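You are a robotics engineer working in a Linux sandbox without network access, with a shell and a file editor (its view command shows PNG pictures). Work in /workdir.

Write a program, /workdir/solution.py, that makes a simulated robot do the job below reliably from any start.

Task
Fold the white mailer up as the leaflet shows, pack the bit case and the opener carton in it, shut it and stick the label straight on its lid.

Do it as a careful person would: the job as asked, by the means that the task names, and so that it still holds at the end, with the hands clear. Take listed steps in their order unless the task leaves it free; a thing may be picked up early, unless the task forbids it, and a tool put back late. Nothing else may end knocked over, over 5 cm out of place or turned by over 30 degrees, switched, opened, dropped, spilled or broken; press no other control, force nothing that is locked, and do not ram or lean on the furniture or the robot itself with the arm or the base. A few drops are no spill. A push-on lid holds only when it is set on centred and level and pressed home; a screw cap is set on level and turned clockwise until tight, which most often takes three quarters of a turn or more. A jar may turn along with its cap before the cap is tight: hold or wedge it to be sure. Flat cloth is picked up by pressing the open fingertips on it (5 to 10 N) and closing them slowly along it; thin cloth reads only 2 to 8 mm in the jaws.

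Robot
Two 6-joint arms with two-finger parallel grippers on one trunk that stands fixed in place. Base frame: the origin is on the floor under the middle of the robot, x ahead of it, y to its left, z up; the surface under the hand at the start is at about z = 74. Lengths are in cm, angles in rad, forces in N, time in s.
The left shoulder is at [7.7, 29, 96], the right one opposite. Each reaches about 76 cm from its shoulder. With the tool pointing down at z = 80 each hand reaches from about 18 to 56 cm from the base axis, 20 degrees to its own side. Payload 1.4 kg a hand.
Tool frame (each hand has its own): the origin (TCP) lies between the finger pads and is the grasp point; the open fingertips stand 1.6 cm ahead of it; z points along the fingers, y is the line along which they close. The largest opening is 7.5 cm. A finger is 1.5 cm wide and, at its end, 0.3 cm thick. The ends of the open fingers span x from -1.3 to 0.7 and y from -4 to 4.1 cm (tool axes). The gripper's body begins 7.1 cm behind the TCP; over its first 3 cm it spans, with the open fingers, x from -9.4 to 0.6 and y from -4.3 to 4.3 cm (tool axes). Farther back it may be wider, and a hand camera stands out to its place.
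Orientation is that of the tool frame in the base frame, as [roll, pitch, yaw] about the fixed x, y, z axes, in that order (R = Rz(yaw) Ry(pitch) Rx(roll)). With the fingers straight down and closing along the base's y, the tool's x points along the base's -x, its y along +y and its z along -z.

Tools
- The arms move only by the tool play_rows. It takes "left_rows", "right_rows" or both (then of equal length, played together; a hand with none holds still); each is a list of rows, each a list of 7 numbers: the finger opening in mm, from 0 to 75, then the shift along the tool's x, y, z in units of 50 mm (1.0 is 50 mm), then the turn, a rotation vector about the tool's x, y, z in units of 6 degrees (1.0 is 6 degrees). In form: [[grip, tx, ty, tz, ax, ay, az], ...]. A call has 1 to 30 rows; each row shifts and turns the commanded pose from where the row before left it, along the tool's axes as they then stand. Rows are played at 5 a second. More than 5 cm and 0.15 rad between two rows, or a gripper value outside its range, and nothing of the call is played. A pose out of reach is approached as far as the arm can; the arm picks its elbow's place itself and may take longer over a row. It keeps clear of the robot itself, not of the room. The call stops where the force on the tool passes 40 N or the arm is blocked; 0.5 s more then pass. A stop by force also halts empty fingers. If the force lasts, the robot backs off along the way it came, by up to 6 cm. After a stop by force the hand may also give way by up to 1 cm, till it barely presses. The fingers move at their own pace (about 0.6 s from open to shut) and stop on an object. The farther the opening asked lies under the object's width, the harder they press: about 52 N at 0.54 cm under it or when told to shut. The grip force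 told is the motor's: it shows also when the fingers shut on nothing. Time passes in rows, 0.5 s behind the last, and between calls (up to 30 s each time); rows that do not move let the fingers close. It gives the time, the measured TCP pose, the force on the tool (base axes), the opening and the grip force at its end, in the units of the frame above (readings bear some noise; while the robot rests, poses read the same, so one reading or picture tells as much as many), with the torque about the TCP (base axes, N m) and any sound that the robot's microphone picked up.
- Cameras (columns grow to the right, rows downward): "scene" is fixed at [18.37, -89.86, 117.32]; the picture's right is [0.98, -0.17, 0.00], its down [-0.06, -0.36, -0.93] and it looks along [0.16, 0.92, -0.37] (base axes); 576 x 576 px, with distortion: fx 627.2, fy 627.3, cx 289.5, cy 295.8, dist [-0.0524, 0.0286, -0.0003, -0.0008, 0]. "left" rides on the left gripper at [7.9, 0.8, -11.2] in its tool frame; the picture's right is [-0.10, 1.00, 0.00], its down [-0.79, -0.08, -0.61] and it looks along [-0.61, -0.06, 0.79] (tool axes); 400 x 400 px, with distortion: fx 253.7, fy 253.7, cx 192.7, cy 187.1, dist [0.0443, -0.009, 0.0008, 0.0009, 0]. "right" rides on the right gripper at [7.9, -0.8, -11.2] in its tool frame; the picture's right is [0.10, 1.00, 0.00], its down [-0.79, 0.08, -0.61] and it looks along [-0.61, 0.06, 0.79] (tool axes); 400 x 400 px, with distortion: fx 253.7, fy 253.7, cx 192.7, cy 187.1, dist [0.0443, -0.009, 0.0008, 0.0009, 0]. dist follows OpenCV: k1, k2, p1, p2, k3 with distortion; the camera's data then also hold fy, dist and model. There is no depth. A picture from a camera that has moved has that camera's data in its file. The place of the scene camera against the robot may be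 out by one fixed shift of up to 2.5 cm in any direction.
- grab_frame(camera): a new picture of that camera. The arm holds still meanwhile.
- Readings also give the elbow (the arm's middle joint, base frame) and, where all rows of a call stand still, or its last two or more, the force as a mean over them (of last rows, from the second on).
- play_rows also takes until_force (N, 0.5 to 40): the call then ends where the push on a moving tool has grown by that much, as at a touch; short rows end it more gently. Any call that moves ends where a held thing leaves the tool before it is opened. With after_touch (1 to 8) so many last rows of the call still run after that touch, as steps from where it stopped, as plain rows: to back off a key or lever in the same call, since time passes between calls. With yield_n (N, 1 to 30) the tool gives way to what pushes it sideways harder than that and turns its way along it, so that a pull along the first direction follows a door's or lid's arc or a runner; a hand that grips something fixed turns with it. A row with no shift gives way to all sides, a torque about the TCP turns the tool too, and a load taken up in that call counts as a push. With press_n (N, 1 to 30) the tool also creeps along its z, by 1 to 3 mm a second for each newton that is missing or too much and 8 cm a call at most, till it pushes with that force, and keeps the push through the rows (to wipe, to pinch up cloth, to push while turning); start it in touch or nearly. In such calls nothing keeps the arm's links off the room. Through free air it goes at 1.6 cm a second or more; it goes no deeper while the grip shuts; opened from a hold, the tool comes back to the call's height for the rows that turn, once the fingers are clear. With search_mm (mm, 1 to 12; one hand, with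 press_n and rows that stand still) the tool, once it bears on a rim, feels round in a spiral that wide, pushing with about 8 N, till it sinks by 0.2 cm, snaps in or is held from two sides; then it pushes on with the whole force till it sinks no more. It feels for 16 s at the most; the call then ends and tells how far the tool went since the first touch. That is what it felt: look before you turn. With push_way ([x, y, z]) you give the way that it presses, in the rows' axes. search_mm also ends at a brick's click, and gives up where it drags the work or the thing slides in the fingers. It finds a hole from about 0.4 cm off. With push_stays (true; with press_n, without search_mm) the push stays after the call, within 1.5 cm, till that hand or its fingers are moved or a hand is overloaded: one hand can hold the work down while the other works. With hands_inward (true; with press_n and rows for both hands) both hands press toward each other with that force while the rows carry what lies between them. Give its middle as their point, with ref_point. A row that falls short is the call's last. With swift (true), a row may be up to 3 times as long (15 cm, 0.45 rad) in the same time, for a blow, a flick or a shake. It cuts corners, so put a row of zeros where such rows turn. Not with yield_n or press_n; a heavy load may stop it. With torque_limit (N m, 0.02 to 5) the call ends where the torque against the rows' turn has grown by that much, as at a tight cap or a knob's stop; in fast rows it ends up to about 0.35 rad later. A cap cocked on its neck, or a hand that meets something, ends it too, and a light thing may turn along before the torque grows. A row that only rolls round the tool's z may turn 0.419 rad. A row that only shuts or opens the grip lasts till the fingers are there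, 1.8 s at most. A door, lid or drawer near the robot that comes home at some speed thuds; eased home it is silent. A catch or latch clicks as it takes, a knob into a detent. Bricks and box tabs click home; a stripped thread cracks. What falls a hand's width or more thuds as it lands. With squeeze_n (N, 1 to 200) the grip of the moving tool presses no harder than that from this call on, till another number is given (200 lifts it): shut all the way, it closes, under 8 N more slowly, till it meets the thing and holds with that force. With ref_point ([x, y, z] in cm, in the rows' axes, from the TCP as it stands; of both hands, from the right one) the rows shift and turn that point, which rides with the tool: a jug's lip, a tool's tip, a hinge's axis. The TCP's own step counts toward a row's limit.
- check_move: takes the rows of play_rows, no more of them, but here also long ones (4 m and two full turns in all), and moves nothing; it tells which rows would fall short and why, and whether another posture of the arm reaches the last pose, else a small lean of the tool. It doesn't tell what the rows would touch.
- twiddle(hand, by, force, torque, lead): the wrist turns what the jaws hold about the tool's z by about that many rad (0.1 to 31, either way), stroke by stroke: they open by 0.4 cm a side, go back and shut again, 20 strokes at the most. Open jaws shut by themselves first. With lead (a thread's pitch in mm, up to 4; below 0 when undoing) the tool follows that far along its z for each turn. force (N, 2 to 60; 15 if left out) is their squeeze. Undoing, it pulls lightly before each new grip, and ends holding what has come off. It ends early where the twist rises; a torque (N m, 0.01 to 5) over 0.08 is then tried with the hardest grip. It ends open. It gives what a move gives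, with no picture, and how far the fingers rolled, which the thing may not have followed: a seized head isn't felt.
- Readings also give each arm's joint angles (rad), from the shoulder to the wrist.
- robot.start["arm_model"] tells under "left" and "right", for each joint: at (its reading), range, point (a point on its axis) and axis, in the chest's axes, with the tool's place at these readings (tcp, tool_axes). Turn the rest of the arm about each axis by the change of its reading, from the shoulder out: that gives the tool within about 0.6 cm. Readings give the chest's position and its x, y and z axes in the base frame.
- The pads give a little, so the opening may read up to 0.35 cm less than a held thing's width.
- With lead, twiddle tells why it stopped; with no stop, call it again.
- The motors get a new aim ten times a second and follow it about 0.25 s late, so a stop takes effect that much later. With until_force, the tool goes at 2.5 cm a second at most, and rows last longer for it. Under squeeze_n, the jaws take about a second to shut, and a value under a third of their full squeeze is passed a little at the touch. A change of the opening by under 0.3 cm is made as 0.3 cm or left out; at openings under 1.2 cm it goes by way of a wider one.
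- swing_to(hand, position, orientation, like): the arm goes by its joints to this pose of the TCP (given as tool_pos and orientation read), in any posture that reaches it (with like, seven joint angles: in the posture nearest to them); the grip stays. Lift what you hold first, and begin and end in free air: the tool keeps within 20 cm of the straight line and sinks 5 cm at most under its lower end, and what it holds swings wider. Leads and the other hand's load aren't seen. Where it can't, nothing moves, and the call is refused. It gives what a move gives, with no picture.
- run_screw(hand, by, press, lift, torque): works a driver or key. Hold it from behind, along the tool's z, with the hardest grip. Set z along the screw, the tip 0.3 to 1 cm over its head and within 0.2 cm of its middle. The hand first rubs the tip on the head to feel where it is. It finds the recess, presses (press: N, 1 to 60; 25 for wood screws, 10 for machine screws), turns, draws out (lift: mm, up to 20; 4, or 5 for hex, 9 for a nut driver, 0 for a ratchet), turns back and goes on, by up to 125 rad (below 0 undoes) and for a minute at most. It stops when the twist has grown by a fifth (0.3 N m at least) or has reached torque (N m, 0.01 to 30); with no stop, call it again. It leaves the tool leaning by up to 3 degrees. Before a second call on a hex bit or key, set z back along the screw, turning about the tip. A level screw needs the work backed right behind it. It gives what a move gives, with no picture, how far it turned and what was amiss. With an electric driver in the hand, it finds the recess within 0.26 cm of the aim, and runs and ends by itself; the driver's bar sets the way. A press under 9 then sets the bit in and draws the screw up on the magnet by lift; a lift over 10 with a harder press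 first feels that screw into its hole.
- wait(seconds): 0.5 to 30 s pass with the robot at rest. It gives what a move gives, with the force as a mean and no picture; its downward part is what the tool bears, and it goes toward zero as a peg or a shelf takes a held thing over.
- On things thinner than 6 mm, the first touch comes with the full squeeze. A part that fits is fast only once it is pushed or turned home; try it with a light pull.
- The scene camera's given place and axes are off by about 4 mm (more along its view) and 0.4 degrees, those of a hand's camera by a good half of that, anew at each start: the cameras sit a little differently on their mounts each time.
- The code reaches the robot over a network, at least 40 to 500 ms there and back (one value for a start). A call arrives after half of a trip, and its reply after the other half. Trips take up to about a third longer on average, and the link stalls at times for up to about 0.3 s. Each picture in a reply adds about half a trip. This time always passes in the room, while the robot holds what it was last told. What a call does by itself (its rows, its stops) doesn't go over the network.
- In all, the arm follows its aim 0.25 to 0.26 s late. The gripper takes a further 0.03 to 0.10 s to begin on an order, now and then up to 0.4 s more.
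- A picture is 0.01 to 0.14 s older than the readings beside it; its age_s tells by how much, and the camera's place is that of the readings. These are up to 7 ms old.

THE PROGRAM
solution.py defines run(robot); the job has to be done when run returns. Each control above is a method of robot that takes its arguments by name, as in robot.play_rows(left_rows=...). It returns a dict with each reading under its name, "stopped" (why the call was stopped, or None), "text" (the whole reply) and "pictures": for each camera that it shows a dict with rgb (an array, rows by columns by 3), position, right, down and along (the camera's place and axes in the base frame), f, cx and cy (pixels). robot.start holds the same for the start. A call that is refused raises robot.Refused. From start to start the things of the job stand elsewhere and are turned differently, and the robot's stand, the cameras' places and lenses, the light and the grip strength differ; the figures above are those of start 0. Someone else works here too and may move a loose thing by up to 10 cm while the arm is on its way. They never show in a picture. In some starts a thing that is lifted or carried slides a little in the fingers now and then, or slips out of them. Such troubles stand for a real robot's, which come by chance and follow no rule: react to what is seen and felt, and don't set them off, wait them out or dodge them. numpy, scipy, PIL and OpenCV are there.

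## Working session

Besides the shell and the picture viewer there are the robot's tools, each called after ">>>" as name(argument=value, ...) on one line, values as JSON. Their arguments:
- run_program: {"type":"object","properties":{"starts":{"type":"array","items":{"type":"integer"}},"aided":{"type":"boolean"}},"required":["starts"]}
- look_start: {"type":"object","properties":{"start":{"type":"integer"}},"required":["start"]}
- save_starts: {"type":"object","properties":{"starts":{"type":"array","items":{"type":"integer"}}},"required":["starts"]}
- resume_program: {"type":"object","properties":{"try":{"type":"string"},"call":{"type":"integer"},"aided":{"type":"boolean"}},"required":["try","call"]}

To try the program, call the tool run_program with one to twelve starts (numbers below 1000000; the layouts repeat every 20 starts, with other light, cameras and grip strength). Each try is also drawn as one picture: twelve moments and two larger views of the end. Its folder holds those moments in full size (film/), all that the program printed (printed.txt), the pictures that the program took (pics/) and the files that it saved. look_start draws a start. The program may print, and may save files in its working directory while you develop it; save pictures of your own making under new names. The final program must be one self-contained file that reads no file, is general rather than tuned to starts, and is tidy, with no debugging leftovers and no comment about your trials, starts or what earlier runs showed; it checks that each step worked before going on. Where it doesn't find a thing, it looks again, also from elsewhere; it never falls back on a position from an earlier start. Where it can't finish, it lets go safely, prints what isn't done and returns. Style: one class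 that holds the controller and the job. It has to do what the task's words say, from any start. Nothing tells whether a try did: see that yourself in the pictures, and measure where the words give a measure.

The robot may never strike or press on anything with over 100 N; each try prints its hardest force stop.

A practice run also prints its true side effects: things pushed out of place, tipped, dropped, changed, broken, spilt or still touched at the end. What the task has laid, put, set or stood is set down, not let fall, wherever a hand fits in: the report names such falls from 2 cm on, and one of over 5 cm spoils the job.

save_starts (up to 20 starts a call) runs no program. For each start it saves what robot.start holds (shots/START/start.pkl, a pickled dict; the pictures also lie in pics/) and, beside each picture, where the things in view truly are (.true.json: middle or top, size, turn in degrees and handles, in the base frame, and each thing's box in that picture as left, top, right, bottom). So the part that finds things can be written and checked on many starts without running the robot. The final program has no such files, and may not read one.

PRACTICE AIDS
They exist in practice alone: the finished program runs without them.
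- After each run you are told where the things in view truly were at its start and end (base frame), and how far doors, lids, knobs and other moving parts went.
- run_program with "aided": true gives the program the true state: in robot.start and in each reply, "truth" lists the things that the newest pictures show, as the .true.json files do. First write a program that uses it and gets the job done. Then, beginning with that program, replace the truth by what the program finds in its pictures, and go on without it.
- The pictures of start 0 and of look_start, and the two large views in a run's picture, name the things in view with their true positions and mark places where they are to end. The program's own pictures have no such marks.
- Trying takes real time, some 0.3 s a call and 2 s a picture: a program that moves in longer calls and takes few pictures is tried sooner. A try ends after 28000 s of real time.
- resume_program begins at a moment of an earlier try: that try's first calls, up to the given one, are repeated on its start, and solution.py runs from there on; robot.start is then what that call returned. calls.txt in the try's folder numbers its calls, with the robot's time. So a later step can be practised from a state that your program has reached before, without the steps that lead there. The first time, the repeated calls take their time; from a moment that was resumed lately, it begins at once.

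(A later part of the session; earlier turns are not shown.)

>>> run_program(starts=[7,9,10,13,14,17], aided=true)

```text
start 7: the program ran to its end; ended at 824 s after 561 calls; force stops 0; side effects: none; picture: runs/111_start7/film.png
truly, at the start (base frame, cm): white mailer middle [35.2, -14.4, 74.1], turned -94.0 degrees; bit case middle [37.1, 23.4, 74.9], turned -102.0 degrees; white mailer inside top [35.6, -14.4, 74.3], turned -94.0 degrees; opener carton middle [48.1, 13.2, 74.9], turned 125.0 degrees; label middle [46.0, -46.6, 81.5], turned -105.0 degrees; white mailer left inner wall middle [36.5, 5.0, 74.1], turned to 0.0 degrees (shut 90.0, open 0.0); white mailer left wall top middle [36.3, 1.6, 74.1], turned to 0.0 degrees (shut 90.0, open 0.0); white mailer left outer wall middle [36.0, -1.9, 74.1], turned to -0.0 degrees (shut 90.0, open 0.0); white mailer left front ear middle [27.6, -2.5, 74.1], turned to -0.0 degrees (shut 90.0, open 0.0); white mailer right front ear middle [26.1, -25.2, 74.1], turned to -0.0 degrees (shut 90.0, open 0.0); white mailer right outer wall middle [34.4, -26.8, 74.1], turned to -0.0 degrees (shut 90.0, open 0.0); white mailer right wall top middle [34.1, -30.3, 74.1], turned to 0.0 degrees (shut 90.0, open 0.0); white mailer right inner wall middle [33.9, -33.7, 74.1], turned to 0.0 degrees (shut 90.0, open 0.0); white mailer front wall middle [26.7, -13.8, 74.1], turned to 0.0 degrees (shut 90.0, open 0.0); white mailer left back ear middle [44.3, -3.6, 74.1], turned to 0.0 degrees (shut 90.0, open 0.0); white mailer right back ear middle [42.8, -26.3, 74.1], turned to 0.0 degrees (shut 90.0, open 0.0)
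truly, at the end (base frame, cm): white mailer middle [39.9, 3.7, 74.1], turned -83.0 degrees; bit case middle [40.9, 35.0, 74.9], turned -1.0 degrees; white mailer inside top [40.3, 3.7, 74.3], turned -83.0 degrees; opener carton middle [40.8, 43.8, 74.9], turned 179.0 degrees; label middle [46.0, -46.6, 81.5], turned -105.0 degrees; white mailer right front ear middle [34.8, -8.1, 77.2], turned to -28.5 degrees (shut 90.0, open 0.0); white mailer right lid wing middle [50.3, -5.6, 84.8], turned to 0.0 degrees (shut 90.0, open 0.0); white mailer front wall middle [34.5, 3.0, 77.3], turned to 90.3 degrees (shut 90.0, open 0.0); white mailer right outer wall middle [41.4, -8.7, 74.2], turned to 0.6 degrees (shut 90.0, open 0.0); white mailer right wall top middle [41.8, -12.2, 74.2], turned to 0.1 degrees (shut 90.0, open 0.0); white mailer right back ear middle [48.4, -6.2, 76.9], turned to -37.9 degrees (shut 90.0, open 0.0); white mailer lid middle [49.0, 4.8, 84.8], turned to -24.9 degrees (shut 90.0, open 0.0); white mailer right inner wall middle [42.2, -15.6, 74.3], turned to -0.0 degrees (shut 90.0, open 0.0); white mailer back wall middle [45.7, 4.4, 77.3], turned to 81.8 degrees (shut 90.0, open 0.0); white mailer tuck flap middle [53.3, 5.4, 91.5], turned to 0.0 degrees (shut 90.0, open 0.0); white mailer left lid wing middle [47.3, 15.2, 85.0], turned to 11.0 degrees (shut 90.0, open 0.0)
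truly, parts that move: white mailer left inner wall turns from 90 (shut) to 0 (open) degrees: 0 at the start, 0 to 79.9 on the way, 40.6 at the end; white mailer left wall top turns from 90 (shut) to 0 (open) degrees: 0 at the start, 0 to 150.5 on the way, 77.3 at the end; white mailer left outer wall turns from 90 (shut) to 0 (open) degrees: -0 at the start, -4.1 to 22.5 on the way, 0.6 at the end; white mailer left front ear turns from 90 (shut) to 0 (open) degrees: -0 at the start, -68.1 to 137.4 on the way, 79.4 at the end; white mailer right front ear turns from 90 (shut) to 0 (open) degrees: -0 at the start, -68.1 to 0.4 on the way, -28.5 at the end; white mailer right outer wall turns from 90 (shut) to 0 (open) degrees: -0 at the start, -0 to 1.4 on the way, 0.6 at the end; white mailer right wall top turns from 90 (shut) to 0 (open) degrees: 0 at the start, 0 to 0.1 on the way, 0.1 at the end; white mailer right inner wall turns from 90 (shut) to 0 (open) degrees: 0 at the start, 0 to 0 on the way, -0 at the end
Trying to fold the left side: the left side wall does not lock.
Trying to fold the left side: the left side wall does not lock.
Trying to fold the left side: the left side wall does not lock.
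Trying to fold the left side: the left side wall does not lock.
Trying to fold the left side: the left side wall does not lock.
Trying to fold the left side: the left side wall does not lock.
Not done: fold the left side, fold the right side, crease the tuck flap, pack the bit case, pack the opener carton, fold the wings, shut the lid, peel the label, stick the label on.

start 9: the program ran to its end; ended at 524 s after 385 calls; force stops 1, the hardest at 48 N; side effects: none; picture: runs/111_start9/film.png
truly, at the start (base frame, cm): white mailer middle [33.1, -10.9, 74.1], turned -72.0 degrees; bit case middle [36.1, 20.3, 74.9], turned 162.0 degrees; white mailer inside top [33.5, -10.7, 74.3], turned -72.0 degrees; opener carton middle [46.6, 31.9, 74.9], turned 83.0 degrees; label middle [41.4, -47.6, 81.5], turned -55.0 degrees; white mailer left inner wall middle [27.1, 7.6, 74.1], turned to 0.0 degrees (shut 90.0, open 0.0); white mailer left wall top middle [28.1, 4.3, 74.1], turned to 0.0 degrees (shut 90.0, open 0.0); white mailer left outer wall middle [29.2, 1.0, 74.1], turned to -0.0 degrees (shut 90.0, open 0.0); white mailer right outer wall middle [37.1, -22.7, 74.1], turned to -0.0 degrees (shut 90.0, open 0.0); white mailer right back ear middle [44.7, -19.0, 74.1], turned to 0.0 degrees (shut 90.0, open 0.0); white mailer right wall top middle [38.2, -26.0, 74.1], turned to 0.0 degrees (shut 90.0, open 0.0); white mailer left front ear middle [21.6, -2.7, 74.1], turned to -0.0 degrees (shut 90.0, open 0.0); white mailer back wall middle [41.3, -8.2, 74.1], turned to -0.0 degrees (shut 90.0, open 0.0); white mailer right front ear middle [28.7, -24.3, 74.1], turned to -0.0 degrees (shut 90.0, open 0.0); white mailer front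 wall middle [25.1, -13.5, 74.1], turned to 0.0 degrees (shut 90.0, open 0.0); white mailer left back ear middle [37.6, 2.6, 74.1], turned to 0.0 degrees (shut 90.0, open 0.0)
truly, at the end (base frame, cm): white mailer middle [39.6, 7.6, 74.1], turned -90.0 degrees; bit case middle [34.4, 34.8, 74.9], turned 180.0 degrees; white mailer inside top [40.0, 7.6, 74.3], turned -90.0 degrees; opener carton middle [40.2, 43.9, 74.9], turned 0.0 degrees; label middle [41.4, -47.6, 81.5], turned -55.0 degrees; white mailer left front ear middle [36.3, 17.1, 77.3], turned to 79.5 degrees (shut 90.0, open 0.0); white mailer left inner wall middle [39.6, 23.1, 79.3], turned to 69.7 degrees (shut 90.0, open 0.0); white mailer left lid wing middle [48.0, 18.1, 85.1], turned to 11.5 degrees (shut 90.0, open 0.0); white mailer front wall middle [34.0, 7.6, 77.3], turned to 85.6 degrees (shut 90.0, open 0.0); white mailer left back ear middle [43.0, 16.9, 77.4], turned to 82.5 degrees (shut 90.0, open 0.0); white mailer left outer wall middle [39.6, 20.0, 75.0], turned to 16.0 degrees (shut 90.0, open 0.0); white mailer left wall top middle [39.6, 23.3, 76.1], turned to 13.6 degrees (shut 90.0, open 0.0); white mailer lid middle [48.4, 7.6, 84.9], turned to -25.1 degrees (shut 90.0, open 0.0); white mailer back wall middle [45.3, 7.6, 77.3], turned to 83.7 degrees (shut 90.0, open 0.0); white mailer right lid wing middle [48.4, -2.9, 84.9], turned to 0.0 degrees (shut 90.0, open 0.0); white mailer tuck flap middle [52.6, 7.6, 91.7], turned to 0.0 degrees (shut 90.0, open 0.0)
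truly, parts that move: white mailer left inner wall turns from 90 (shut) to 0 (open) degrees: 0 at the start, 0 to 119.3 on the way, 69.7 at the end; white mailer left wall top turns from 90 (shut) to 0 (open) degrees: 0 at the start, 0 to 71.7 on the way, 13.6 at the end; white mailer left outer wall turns from 90 (shut) to 0 (open) degrees: -0 at the start, -0.5 to 90.4 on the way, 16 at the end; white mailer right outer wall turns from 90 (shut) to 0 (open) degrees: -0 at the start, -0 to 3 on the way, 0 at the end; white mailer right back ear turns from 90 (shut) to 0 (open) degrees: 0 at the start, -75.1 to 0.1 on the way, -38.3 at the end; white mailer right wall top turns from 90 (shut) to 0 (open) degrees: 0 at the start, 0 to 0.6 on the way, 0.6 at the end; white mailer left front ear turns from 90 (shut) to 0 (open) degrees: -0 at the start, -68.1 to 137.9 on the way, 79.5 at the end; white mailer back wall turns from 90 (shut) to 0 (open) degrees: -0 at the start, -0 to 161.8 on the way, 83.7 at the end
Trying to fold the left side: the left side wall does not lock.
Trying to fold the right side: the left hand missed the side wall.
Trying to fold the right side: the left hand missed the side wall.
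Trying to fold the right side: the left hand missed the side wall.
Trying to fold the right side: the left hand missed the side wall.
Trying to fold the right side: the left hand missed the side wall.
Trying to fold the right side: the left hand missed the side wall.
Not done: fold the right side, crease the tuck flap, pack the bit case, pack the opener carton, fold the wings, shut the lid, peel the label, stick the label on.

start 10: the program ran to its end; ended at 864 s after 527 calls; force stops 0; side effects: none; picture: runs/111_start10/film.png
truly, at the start (base frame, cm): white mailer middle [27.8, -0.1, 74.1], turned -93.0 degrees; bit case middle [35.4, 36.3, 74.9], turned 27.0 degrees; white mailer inside top [28.2, -0.1, 74.3], turned -93.0 degrees; opener carton middle [41.3, 25.1, 74.9], turned -177.0 degrees; label middle [36.3, -41.9, 81.5], turned -75.0 degrees; white mailer right back ear middle [35.7, -11.9, 74.1], turned to 0.0 degrees (shut 90.0, open 0.0); white mailer right outer wall middle [27.2, -12.6, 74.1], turned to -0.0 degrees (shut 90.0, open 0.0); white mailer left inner wall middle [28.8, 19.3, 74.1], turned to 0.0 degrees (shut 90.0, open 0.0); white mailer right wall top middle [27.1, -16.1, 74.1], turned to 0.0 degrees (shut 90.0, open 0.0); white mailer left wall top middle [28.6, 15.9, 74.1], turned to 0.0 degrees (shut 90.0, open 0.0); white mailer left back ear middle [36.8, 10.8, 74.1], turned to 0.0 degrees (shut 90.0, open 0.0); white mailer left outer wall middle [28.4, 12.4, 74.1], turned to -0.0 degrees (shut 90.0, open 0.0); white mailer right inner wall middle [26.9, -19.5, 74.1], turned to 0.0 degrees (shut 90.0, open 0.0); white mailer back wall middle [36.4, -0.5, 74.1], turned to -0.0 degrees (shut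 90.0, open 0.0); white mailer right lid wing middle [44.3, -11.4, 74.1], turned to 0.0 degrees (shut 90.0, open 0.0); white mailer right front ear middle [18.9, -11.1, 74.1], turned to -0.0 degrees (shut 90.0, open 0.0)
truly, at the end (base frame, cm): white mailer middle [40.4, 3.9, 74.1], turned -82.0 degrees; bit case middle [35.4, 36.3, 74.9], turned 27.0 degrees; white mailer inside top [40.8, 4.0, 74.3], turned -82.0 degrees; opener carton middle [50.0, 35.2, 74.9], turned -180.0 degrees; label middle [36.3, -41.9, 81.5], turned -75.0 degrees; white mailer right front ear middle [35.7, -8.1, 77.2], turned to -24.1 degrees (shut 90.0, open 0.0); white mailer right lid wing middle [50.7, -5.2, 84.9], turned to 0.0 degrees (shut 90.0, open 0.0); white mailer front wall middle [35.0, 3.1, 77.3], turned to 90.3 degrees (shut 90.0, open 0.0); white mailer right outer wall middle [42.2, -8.5, 74.2], turned to 0.5 degrees (shut 90.0, open 0.0); white mailer right wall top middle [42.7, -11.9, 74.2], turned to 0.1 degrees (shut 90.0, open 0.0); white mailer lid middle [49.2, 5.2, 84.8], turned to -25.6 degrees (shut 90.0, open 0.0); white mailer right back ear middle [49.1, -5.8, 77.0], turned to -38.7 degrees (shut 90.0, open 0.0); white mailer right inner wall middle [43.2, -15.3, 74.3], turned to 0.0 degrees (shut 90.0, open 0.0); white mailer back wall middle [46.1, 4.7, 77.3], turned to 83.3 degrees (shut 90.0, open 0.0); white mailer left inner wall middle [38.3, 17.8, 78.8], turned to 6.5 degrees (shut 90.0, open 0.0); white mailer tuck flap middle [53.4, 5.8, 91.6], turned to 0.0 degrees (shut 90.0, open 0.0)
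truly, parts that move: white mailer right back ear turns from 90 (shut) to 0 (open) degrees: 0 at the start, -75.3 to 0 on the way, -38.7 at the end; white mailer right outer wall turns from 90 (shut) to 0 (open) degrees: -0 at the start, -0 to 1.2 on the way, 0.5 at the end; white mailer left inner wall turns from 90 (shut) to 0 (open) degrees: 0 at the start, -65.7 to 117.4 on the way, 6.5 at the end; white mailer right wall top turns from 90 (shut) to 0 (open) degrees: 0 at the start, 0 to 0.1 on the way, 0.1 at the end; white mailer left wall top turns from 90 (shut) to 0 (open) degrees: 0 at the start, 0 to 168.8 on the way, 96.6 at the end; white mailer left back ear turns from 90 (shut) to 0 (open) degrees: 0 at the start, -75.3 to 146.1 on the way, 84.7 at the end; white mailer left outer wall turns from 90 (shut) to 0 (open) degrees: -0 at the start, -1.3 to 90.4 on the way, 11 at the end; white mailer right inner wall turns from 90 (shut) to 0 (open) degrees: 0 at the start, 0 to 0.1 on the way, 0 at the end
Trying to fold the left side: the left side wall does not lock.
Trying to fold the left side: the left side wall does not lock.
Trying to fold the left side: the left side wall does not lock.
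Trying to fold the left side: the left side wall does not lock.
Trying to fold the left side: the left side wall does not lock.
Trying to fold the left side: the left side wall does not lock.
Not done: fold the left side, fold the right side, crease the tuck flap, pack the bit case, pack the opener carton, fold the wings, shut the lid, peel the label, stick the label on.

start 13: the program ran to its end; ended at 730 s after 560 calls; force stops 1, the hardest at 42 N; side effects: none; picture: runs/111_start13/film.png
truly, at the start (base frame, cm): white mailer middle [29.1, -16.5, 74.1], turned -91.0 degrees; bit case middle [28.8, 18.5, 74.9], turned -10.0 degrees; white mailer inside top [29.5, -16.5, 74.3], turned -91.0 degrees; opener carton middle [45.7, 14.4, 74.9], turned 13.0 degrees; label middle [41.2, -51.6, 81.5], turned -70.0 degrees; white mailer left inner wall middle [29.3, 2.9, 74.1], turned to 0.0 degrees (shut 90.0, open 0.0); white mailer left wall top middle [29.3, -0.5, 74.1], turned to 0.0 degrees (shut 90.0, open 0.0); white mailer left outer wall middle [29.2, -4.0, 74.1], turned to -0.0 degrees (shut 90.0, open 0.0); white mailer left front ear middle [20.8, -5.0, 74.1], turned to -0.0 degrees (shut 90.0, open 0.0); white mailer left back ear middle [37.6, -5.2, 74.1], turned to 0.0 degrees (shut 90.0, open 0.0); white mailer right outer wall middle [28.9, -29.0, 74.1], turned to -0.0 degrees (shut 90.0, open 0.0); white mailer right back ear middle [37.3, -28.0, 74.1], turned to 0.0 degrees (shut 90.0, open 0.0); white mailer right wall top middle [28.9, -32.5, 74.1], turned to 0.0 degrees (shut 90.0, open 0.0); white mailer back wall middle [37.6, -16.6, 74.1], turned to -0.0 degrees (shut 90.0, open 0.0); white mailer right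 front ear middle [20.5, -27.8, 74.1], turned to -0.0 degrees (shut 90.0, open 0.0); white mailer front wall middle [20.6, -16.4, 74.1], turned to 0.0 degrees (shut 90.0, open 0.0)
truly, at the end (base frame, cm): white mailer middle [40.8, 4.0, 74.1], turned -82.0 degrees; bit case middle [41.3, 34.9, 74.9], turned -1.0 degrees; white mailer inside top [41.2, 4.1, 74.3], turned -82.0 degrees; opener carton middle [40.9, 44.0, 74.9], turned 0.0 degrees; label middle [41.2, -51.6, 81.5], turned -70.0 degrees; white mailer right front ear middle [35.9, -7.9, 77.2], turned to -30.6 degrees (shut 90.0, open 0.0); white mailer right lid wing middle [51.3, -5.1, 84.8], turned to 0.0 degrees (shut 90.0, open 0.0); white mailer front wall middle [35.5, 3.2, 77.3], turned to 89.9 degrees (shut 90.0, open 0.0); white mailer right outer wall middle [42.6, -8.4, 74.2], turned to 0.7 degrees (shut 90.0, open 0.0); white mailer right wall top middle [43.1, -11.8, 74.2], turned to 0.6 degrees (shut 90.0, open 0.0); white mailer right back ear middle [49.5, -5.8, 77.0], turned to -36.0 degrees (shut 90.0, open 0.0); white mailer lid middle [49.8, 5.3, 84.8], turned to -25.2 degrees (shut 90.0, open 0.0); white mailer right inner wall middle [43.6, -15.2, 74.3], turned to 0.4 degrees (shut 90.0, open 0.0); white mailer back wall middle [46.6, 4.8, 77.3], turned to 82.7 degrees (shut 90.0, open 0.0); white mailer left inner wall middle [38.8, 18.0, 78.9], turned to 8.2 degrees (shut 90.0, open 0.0); white mailer left lid wing middle [47.9, 15.6, 85.1], turned to 10.9 degrees (shut 90.0, open 0.0)
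truly, parts that move: white mailer left inner wall turns from 90 (shut) to 0 (open) degrees: 0 at the start, -65.8 to 117.8 on the way, 8.2 at the end; white mailer left wall top turns from 90 (shut) to 0 (open) degrees: 0 at the start, 0 to 168.6 on the way, 92.4 at the end; white mailer left outer wall turns from 90 (shut) to 0 (open) degrees: -0 at the start, -1.1 to 90.4 on the way, 11.5 at the end; white mailer left front ear turns from 90 (shut) to 0 (open) degrees: -0 at the start, -71.2 to 142.1 on the way, 82.1 at the end; white mailer left back ear turns from 90 (shut) to 0 (open) degrees: 0 at the start, -73.8 to 147.7 on the way, 85.2 at the end; white mailer right outer wall turns from 90 (shut) to 0 (open) degrees: -0 at the start, -0 to 2.9 on the way, 0.7 at the end; white mailer right back ear turns from 90 (shut) to 0 (open) degrees: 0 at the start, -73.8 to 0 on the way, -36 at the end; white mailer right wall top turns from 90 (shut) to 0 (open) degrees: 0 at the start, 0 to 0.7 on the way, 0.6 at the end
Trying to make room: a move was stopped (stopped in row 4 (left hand): the arm was blocked; the commanded pose is now the measured one).
Trying to make room: a move was stopped (stopped in row 3 (left hand): the arm was blocked; the commanded pose is now the measured one).
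Trying to make room: a move was stopped (stopped in row 4 (left hand): the arm was blocked; the commanded pose is now the measured one).
Trying to make room: a move was stopped (stopped in row 4 (left hand): the arm was blocked; the commanded pose is now the measured one).
Trying to make room: a move was stopped (stopped in row 4 (left hand): the arm was blocked; the commanded pose is now the measured one).
Trying to fold the left side: the left side wall does not lock.
Trying to fold the left side: a move was stopped (stopped in row 4 (left hand): the force on the tool passed its limit at 42 N (the readings are from after the stop); the commanded pose is now the measured one).
Trying to fold the left side: the left side wall does not lock.
Trying to fold the left side: the left side wall does not lock.
Trying to fold the left side: the left side wall does not lock.
Trying to fold the left side: the left side wall does not lock.
Not done: fold the left side, fold the right side, crease the tuck flap, pack the bit case, pack the opener carton, fold the wings, shut the lid, peel the label, stick the label on.

start 14: the program ran to its end; ended at 565 s after 320 calls; force stops 0; side effects: none; picture: runs/111_start14/film.png
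truly, at the start (base frame, cm): white mailer middle [27.5, -1.0, 74.1], turned -116.0 degrees; bit case middle [28.3, 39.4, 74.9], turned 137.0 degrees; white mailer inside top [27.8, -1.2, 74.3], turned -116.0 degrees; opener carton middle [44.0, 27.6, 74.9], turned 78.0 degrees; label middle [41.6, -29.0, 81.5], turned -100.0 degrees; white mailer left inner wall middle [36.0, 16.5, 74.1], turned to 0.0 degrees (shut 90.0, open 0.0); white mailer left wall top middle [34.5, 13.4, 74.1], turned to 0.0 degrees (shut 90.0, open 0.0); white mailer left front ear middle [24.9, 12.9, 74.1], turned to -0.0 degrees (shut 90.0, open 0.0); white mailer left outer wall middle [32.9, 10.3, 74.1], turned to -0.0 degrees (shut 90.0, open 0.0); white mailer right outer wall middle [22.0, -12.2, 74.1], turned to -0.0 degrees (shut 90.0, open 0.0); white mailer back wall middle [35.2, -4.7, 74.1], turned to -0.0 degrees (shut 90.0, open 0.0); white mailer right back ear middle [30.1, -14.9, 74.1], turned to 0.0 degrees (shut 90.0, open 0.0); white mailer front wall middle [19.8, 2.7, 74.1], turned to 0.0 degrees (shut 90.0, open 0.0); white mailer right wall top middle [20.5, -15.4, 74.1], turned to 0.0 degrees (shut 90.0, open 0.0); white mailer left back ear middle [40.0, 5.6, 74.1], turned to 0.0 degrees (shut 90.0, open 0.0); white mailer right inner wall middle [19.0, -18.4, 74.1], turned to 0.0 degrees (shut 90.0, open 0.0)
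truly, at the end (base frame, cm): white mailer middle [28.1, 1.4, 74.2], turned -94.0 degrees; bit case middle [28.3, 39.4, 74.9], turned 137.0 degrees; white mailer inside top [28.5, 1.4, 74.3], turned -94.0 degrees; opener carton middle [43.9, 35.3, 74.9], turned 0.0 degrees; label middle [41.6, -29.0, 81.5], turned -100.0 degrees; white mailer left lid wing middle [45.7, 10.4, 75.6], turned to 37.5 degrees (shut 90.0, open 0.0); white mailer lid middle [45.0, 0.4, 74.1], turned to 0.0 degrees (shut 90.0, open 0.0); white mailer left back ear middle [37.2, 12.3, 74.2], turned to 0.1 degrees (shut 90.0, open 0.0); white mailer back wall middle [36.6, 0.9, 74.2], turned to -0.0 degrees (shut 90.0, open 0.0); white mailer right lid wing middle [44.4, -10.1, 74.2], turned to 0.0 degrees (shut 90.0, open 0.0); white mailer right back ear middle [35.8, -10.4, 74.2], turned to 0.0 degrees (shut 90.0, open 0.0); white mailer tuck flap middle [53.0, -0.1, 74.2], turned to 0.3 degrees (shut 90.0, open 0.0); white mailer left outer wall middle [28.9, 13.9, 74.2], turned to 0.0 degrees (shut 90.0, open 0.0); white mailer left wall top middle [29.1, 17.4, 74.2], turned to 0.1 degrees (shut 90.0, open 0.0); white mailer left inner wall middle [29.3, 20.8, 74.2], turned to -0.0 degrees (shut 90.0, open 0.0); white mailer right outer wall middle [27.3, -11.0, 74.2], turned to 0.0 degrees (shut 90.0, open 0.0)
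truly, parts that move: white mailer left inner wall turns from 90 (shut) to 0 (open) degrees: 0 at the start, 0 to 0 on the way, -0 at the end; white mailer left wall top turns from 90 (shut) to 0 (open) degrees: 0 at the start, 0 to 0.1 on the way, 0.1 at the end; white mailer left front ear turns from 90 (shut) to 0 (open) degrees: -0 at the start, -0 to -0 on the way, 0 at the end; white mailer left outer wall turns from 90 (shut) to 0 (open) degrees: -0 at the start, -0 to -0 on the way, 0 at the end; white mailer right outer wall turns from 90 (shut) to 0 (open) degrees: -0 at the start, -0 to -0 on the way, 0 at the end; white mailer back wall turns from 90 (shut) to 0 (open) degrees: -0 at the start, -0 to 0.1 on the way, -0 at the end; white mailer right back ear turns from 90 (shut) to 0 (open) degrees: 0 at the start, 0 to 0 on the way, 0 at the end; white mailer front wall turns from 90 (shut) to 0 (open) degrees: 0 at the start, 0 to 0 on the way, -0 at the end
Trying to fold the back wall: the left hand missed the lid.
Trying to fold the back wall: the wing slips off the finger.
Trying to fold the back wall: the left hand missed the lid.
Trying to fold the back wall: the wing slips off the finger.
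Trying to fold the back wall: the left hand missed the lid.
Trying to fold the back wall: the wing slips off the finger.
Not done: fold the back wall, fold the front wall, fold the left side, fold the right side, crease the tuck flap, pack the bit case, pack the opener carton, fold the wings, shut the lid, peel the label, stick the label on.

start 17: the program ran to its end; ended at 644 s after 452 calls; force stops 1, the hardest at 41 N; side effects: none; picture: runs/111_start17/film.png
truly, at the start (base frame, cm): white mailer middle [31.2, -1.3, 74.1], turned -100.0 degrees; bit case middle [27.2, 28.8, 74.9], turned -17.0 degrees; white mailer inside top [31.6, -1.4, 74.3], turned -100.0 degrees; opener carton middle [43.7, 27.7, 74.9], turned -177.0 degrees; label middle [44.2, -35.1, 81.5], turned -123.0 degrees; white mailer right outer wall middle [29.1, -13.6, 74.1], turned to -0.0 degrees (shut 90.0, open 0.0); white mailer right wall top middle [28.4, -17.0, 74.1], turned to 0.0 degrees (shut 90.0, open 0.0); white mailer right back ear middle [37.5, -14.0, 74.1], turned to 0.0 degrees (shut 90.0, open 0.0); white mailer right inner wall middle [27.8, -20.4, 74.1], turned to 0.0 degrees (shut 90.0, open 0.0); white mailer right front ear middle [21.0, -11.0, 74.1], turned to -0.0 degrees (shut 90.0, open 0.0); white mailer back wall middle [39.7, -2.8, 74.1], turned to -0.0 degrees (shut 90.0, open 0.0); white mailer left inner wall middle [34.6, 17.8, 74.1], turned to 0.0 degrees (shut 90.0, open 0.0); white mailer left wall top middle [34.0, 14.4, 74.1], turned to 0.0 degrees (shut 90.0, open 0.0); white mailer front wall middle [22.8, 0.2, 74.1], turned to 0.0 degrees (shut 90.0, open 0.0); white mailer right lid wing middle [46.1, -14.6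, 74.1], turned to 0.0 degrees (shut 90.0, open 0.0); white mailer left outer wall middle [33.4, 11.0, 74.1], turned to -0.0 degrees (shut 90.0, open 0.0)
truly, at the end (base frame, cm): white mailer middle [40.3, 5.5, 74.1], turned -82.0 degrees; bit case middle [41.3, 39.2, 74.9], turned 0.0 degrees; white mailer inside top [40.7, 5.5, 74.3], turned -82.0 degrees; opener carton middle [54.3, 35.3, 74.9], turned 180.0 degrees; label middle [44.2, -35.1, 81.5], turned -123.0 degrees; white mailer right front ear middle [35.2, -6.4, 77.1], turned to -28.5 degrees (shut 90.0, open 0.0); white mailer right lid wing middle [50.4, -3.8, 85.0], turned to 0.0 degrees (shut 90.0, open 0.0); white mailer front wall middle [34.8, 4.7, 77.3], turned to 86.0 degrees (shut 90.0, open 0.0); white mailer right outer wall middle [42.1, -6.9, 74.2], turned to 0.6 degrees (shut 90.0, open 0.0); white mailer right wall top middle [42.5, -10.4, 74.2], turned to 0.5 degrees (shut 90.0, open 0.0); white mailer lid middle [48.9, 6.7, 85.0], turned to -24.6 degrees (shut 90.0, open 0.0); white mailer right back ear middle [48.9, -4.3, 77.0], turned to -37.1 degrees (shut 90.0, open 0.0); white mailer right inner wall middle [43.0, -13.8, 74.3], turned to 0.3 degrees (shut 90.0, open 0.0); white mailer left inner wall middle [38.5, 19.0, 79.3], turned to 7.3 degrees (shut 90.0, open 0.0); white mailer left lid wing middle [47.1, 17.0, 85.2], turned to 12.1 degrees (shut 90.0, open 0.0); white mailer back wall middle [46.0, 6.3, 77.3], turned to 84.4 degrees (shut 90.0, open 0.0)
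truly, parts that move: white mailer right outer wall turns from 90 (shut) to 0 (open) degrees: -0 at the start, -0 to 2.8 on the way, 0.6 at the end; white mailer right wall top turns from 90 (shut) to 0 (open) degrees: 0 at the start, 0 to 0.5 on the way, 0.5 at the end; white mailer right back ear turns from 90 (shut) to 0 (open) degrees: 0 at the start, -75.6 to 0 on the way, -37.1 at the end; white mailer right inner wall turns from 90 (shut) to 0 (open) degrees: 0 at the start, 0 to 0.3 on the way, 0.3 at the end; white mailer right front ear turns from 90 (shut) to 0 (open) degrees: -0 at the start, -68.2 to 1.4 on the way, -28.5 at the end; white mailer back wall turns from 90 (shut) to 0 (open) degrees: -0 at the start, -0 to 162.3 on the way, 84.4 at the end; white mailer left inner wall turns from 90 (shut) to 0 (open) degrees: 0 at the start, -49.1 to 119.2 on the way, 7.3 at the end; white mailer left wall top turns from 90 (shut) to 0 (open) degrees: 0 at the start, 0 to 166.5 on the way, 94.4 at the end
Trying to fold the left side: the left side wall does not lock.
Trying to fold the left side: a move was stopped (out of reach).
Trying to fold the left side: a move was stopped (stopped in row 10 (left hand): the force on the tool passed its limit at 41 N (the readings are from after the stop); the commanded pose is now the measured one).
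Trying to fold the left side: the finger did not get under the side flap.
Trying to fold the left side: a move was stopped (out of reach).
Trying to fold the left side: the left side wall does not lock.
Not done: fold the left side, fold the right side, crease the tuck flap, pack the bit case, pack the opener carton, fold the wings, shut the lid, peel the label, stick the label on.
```

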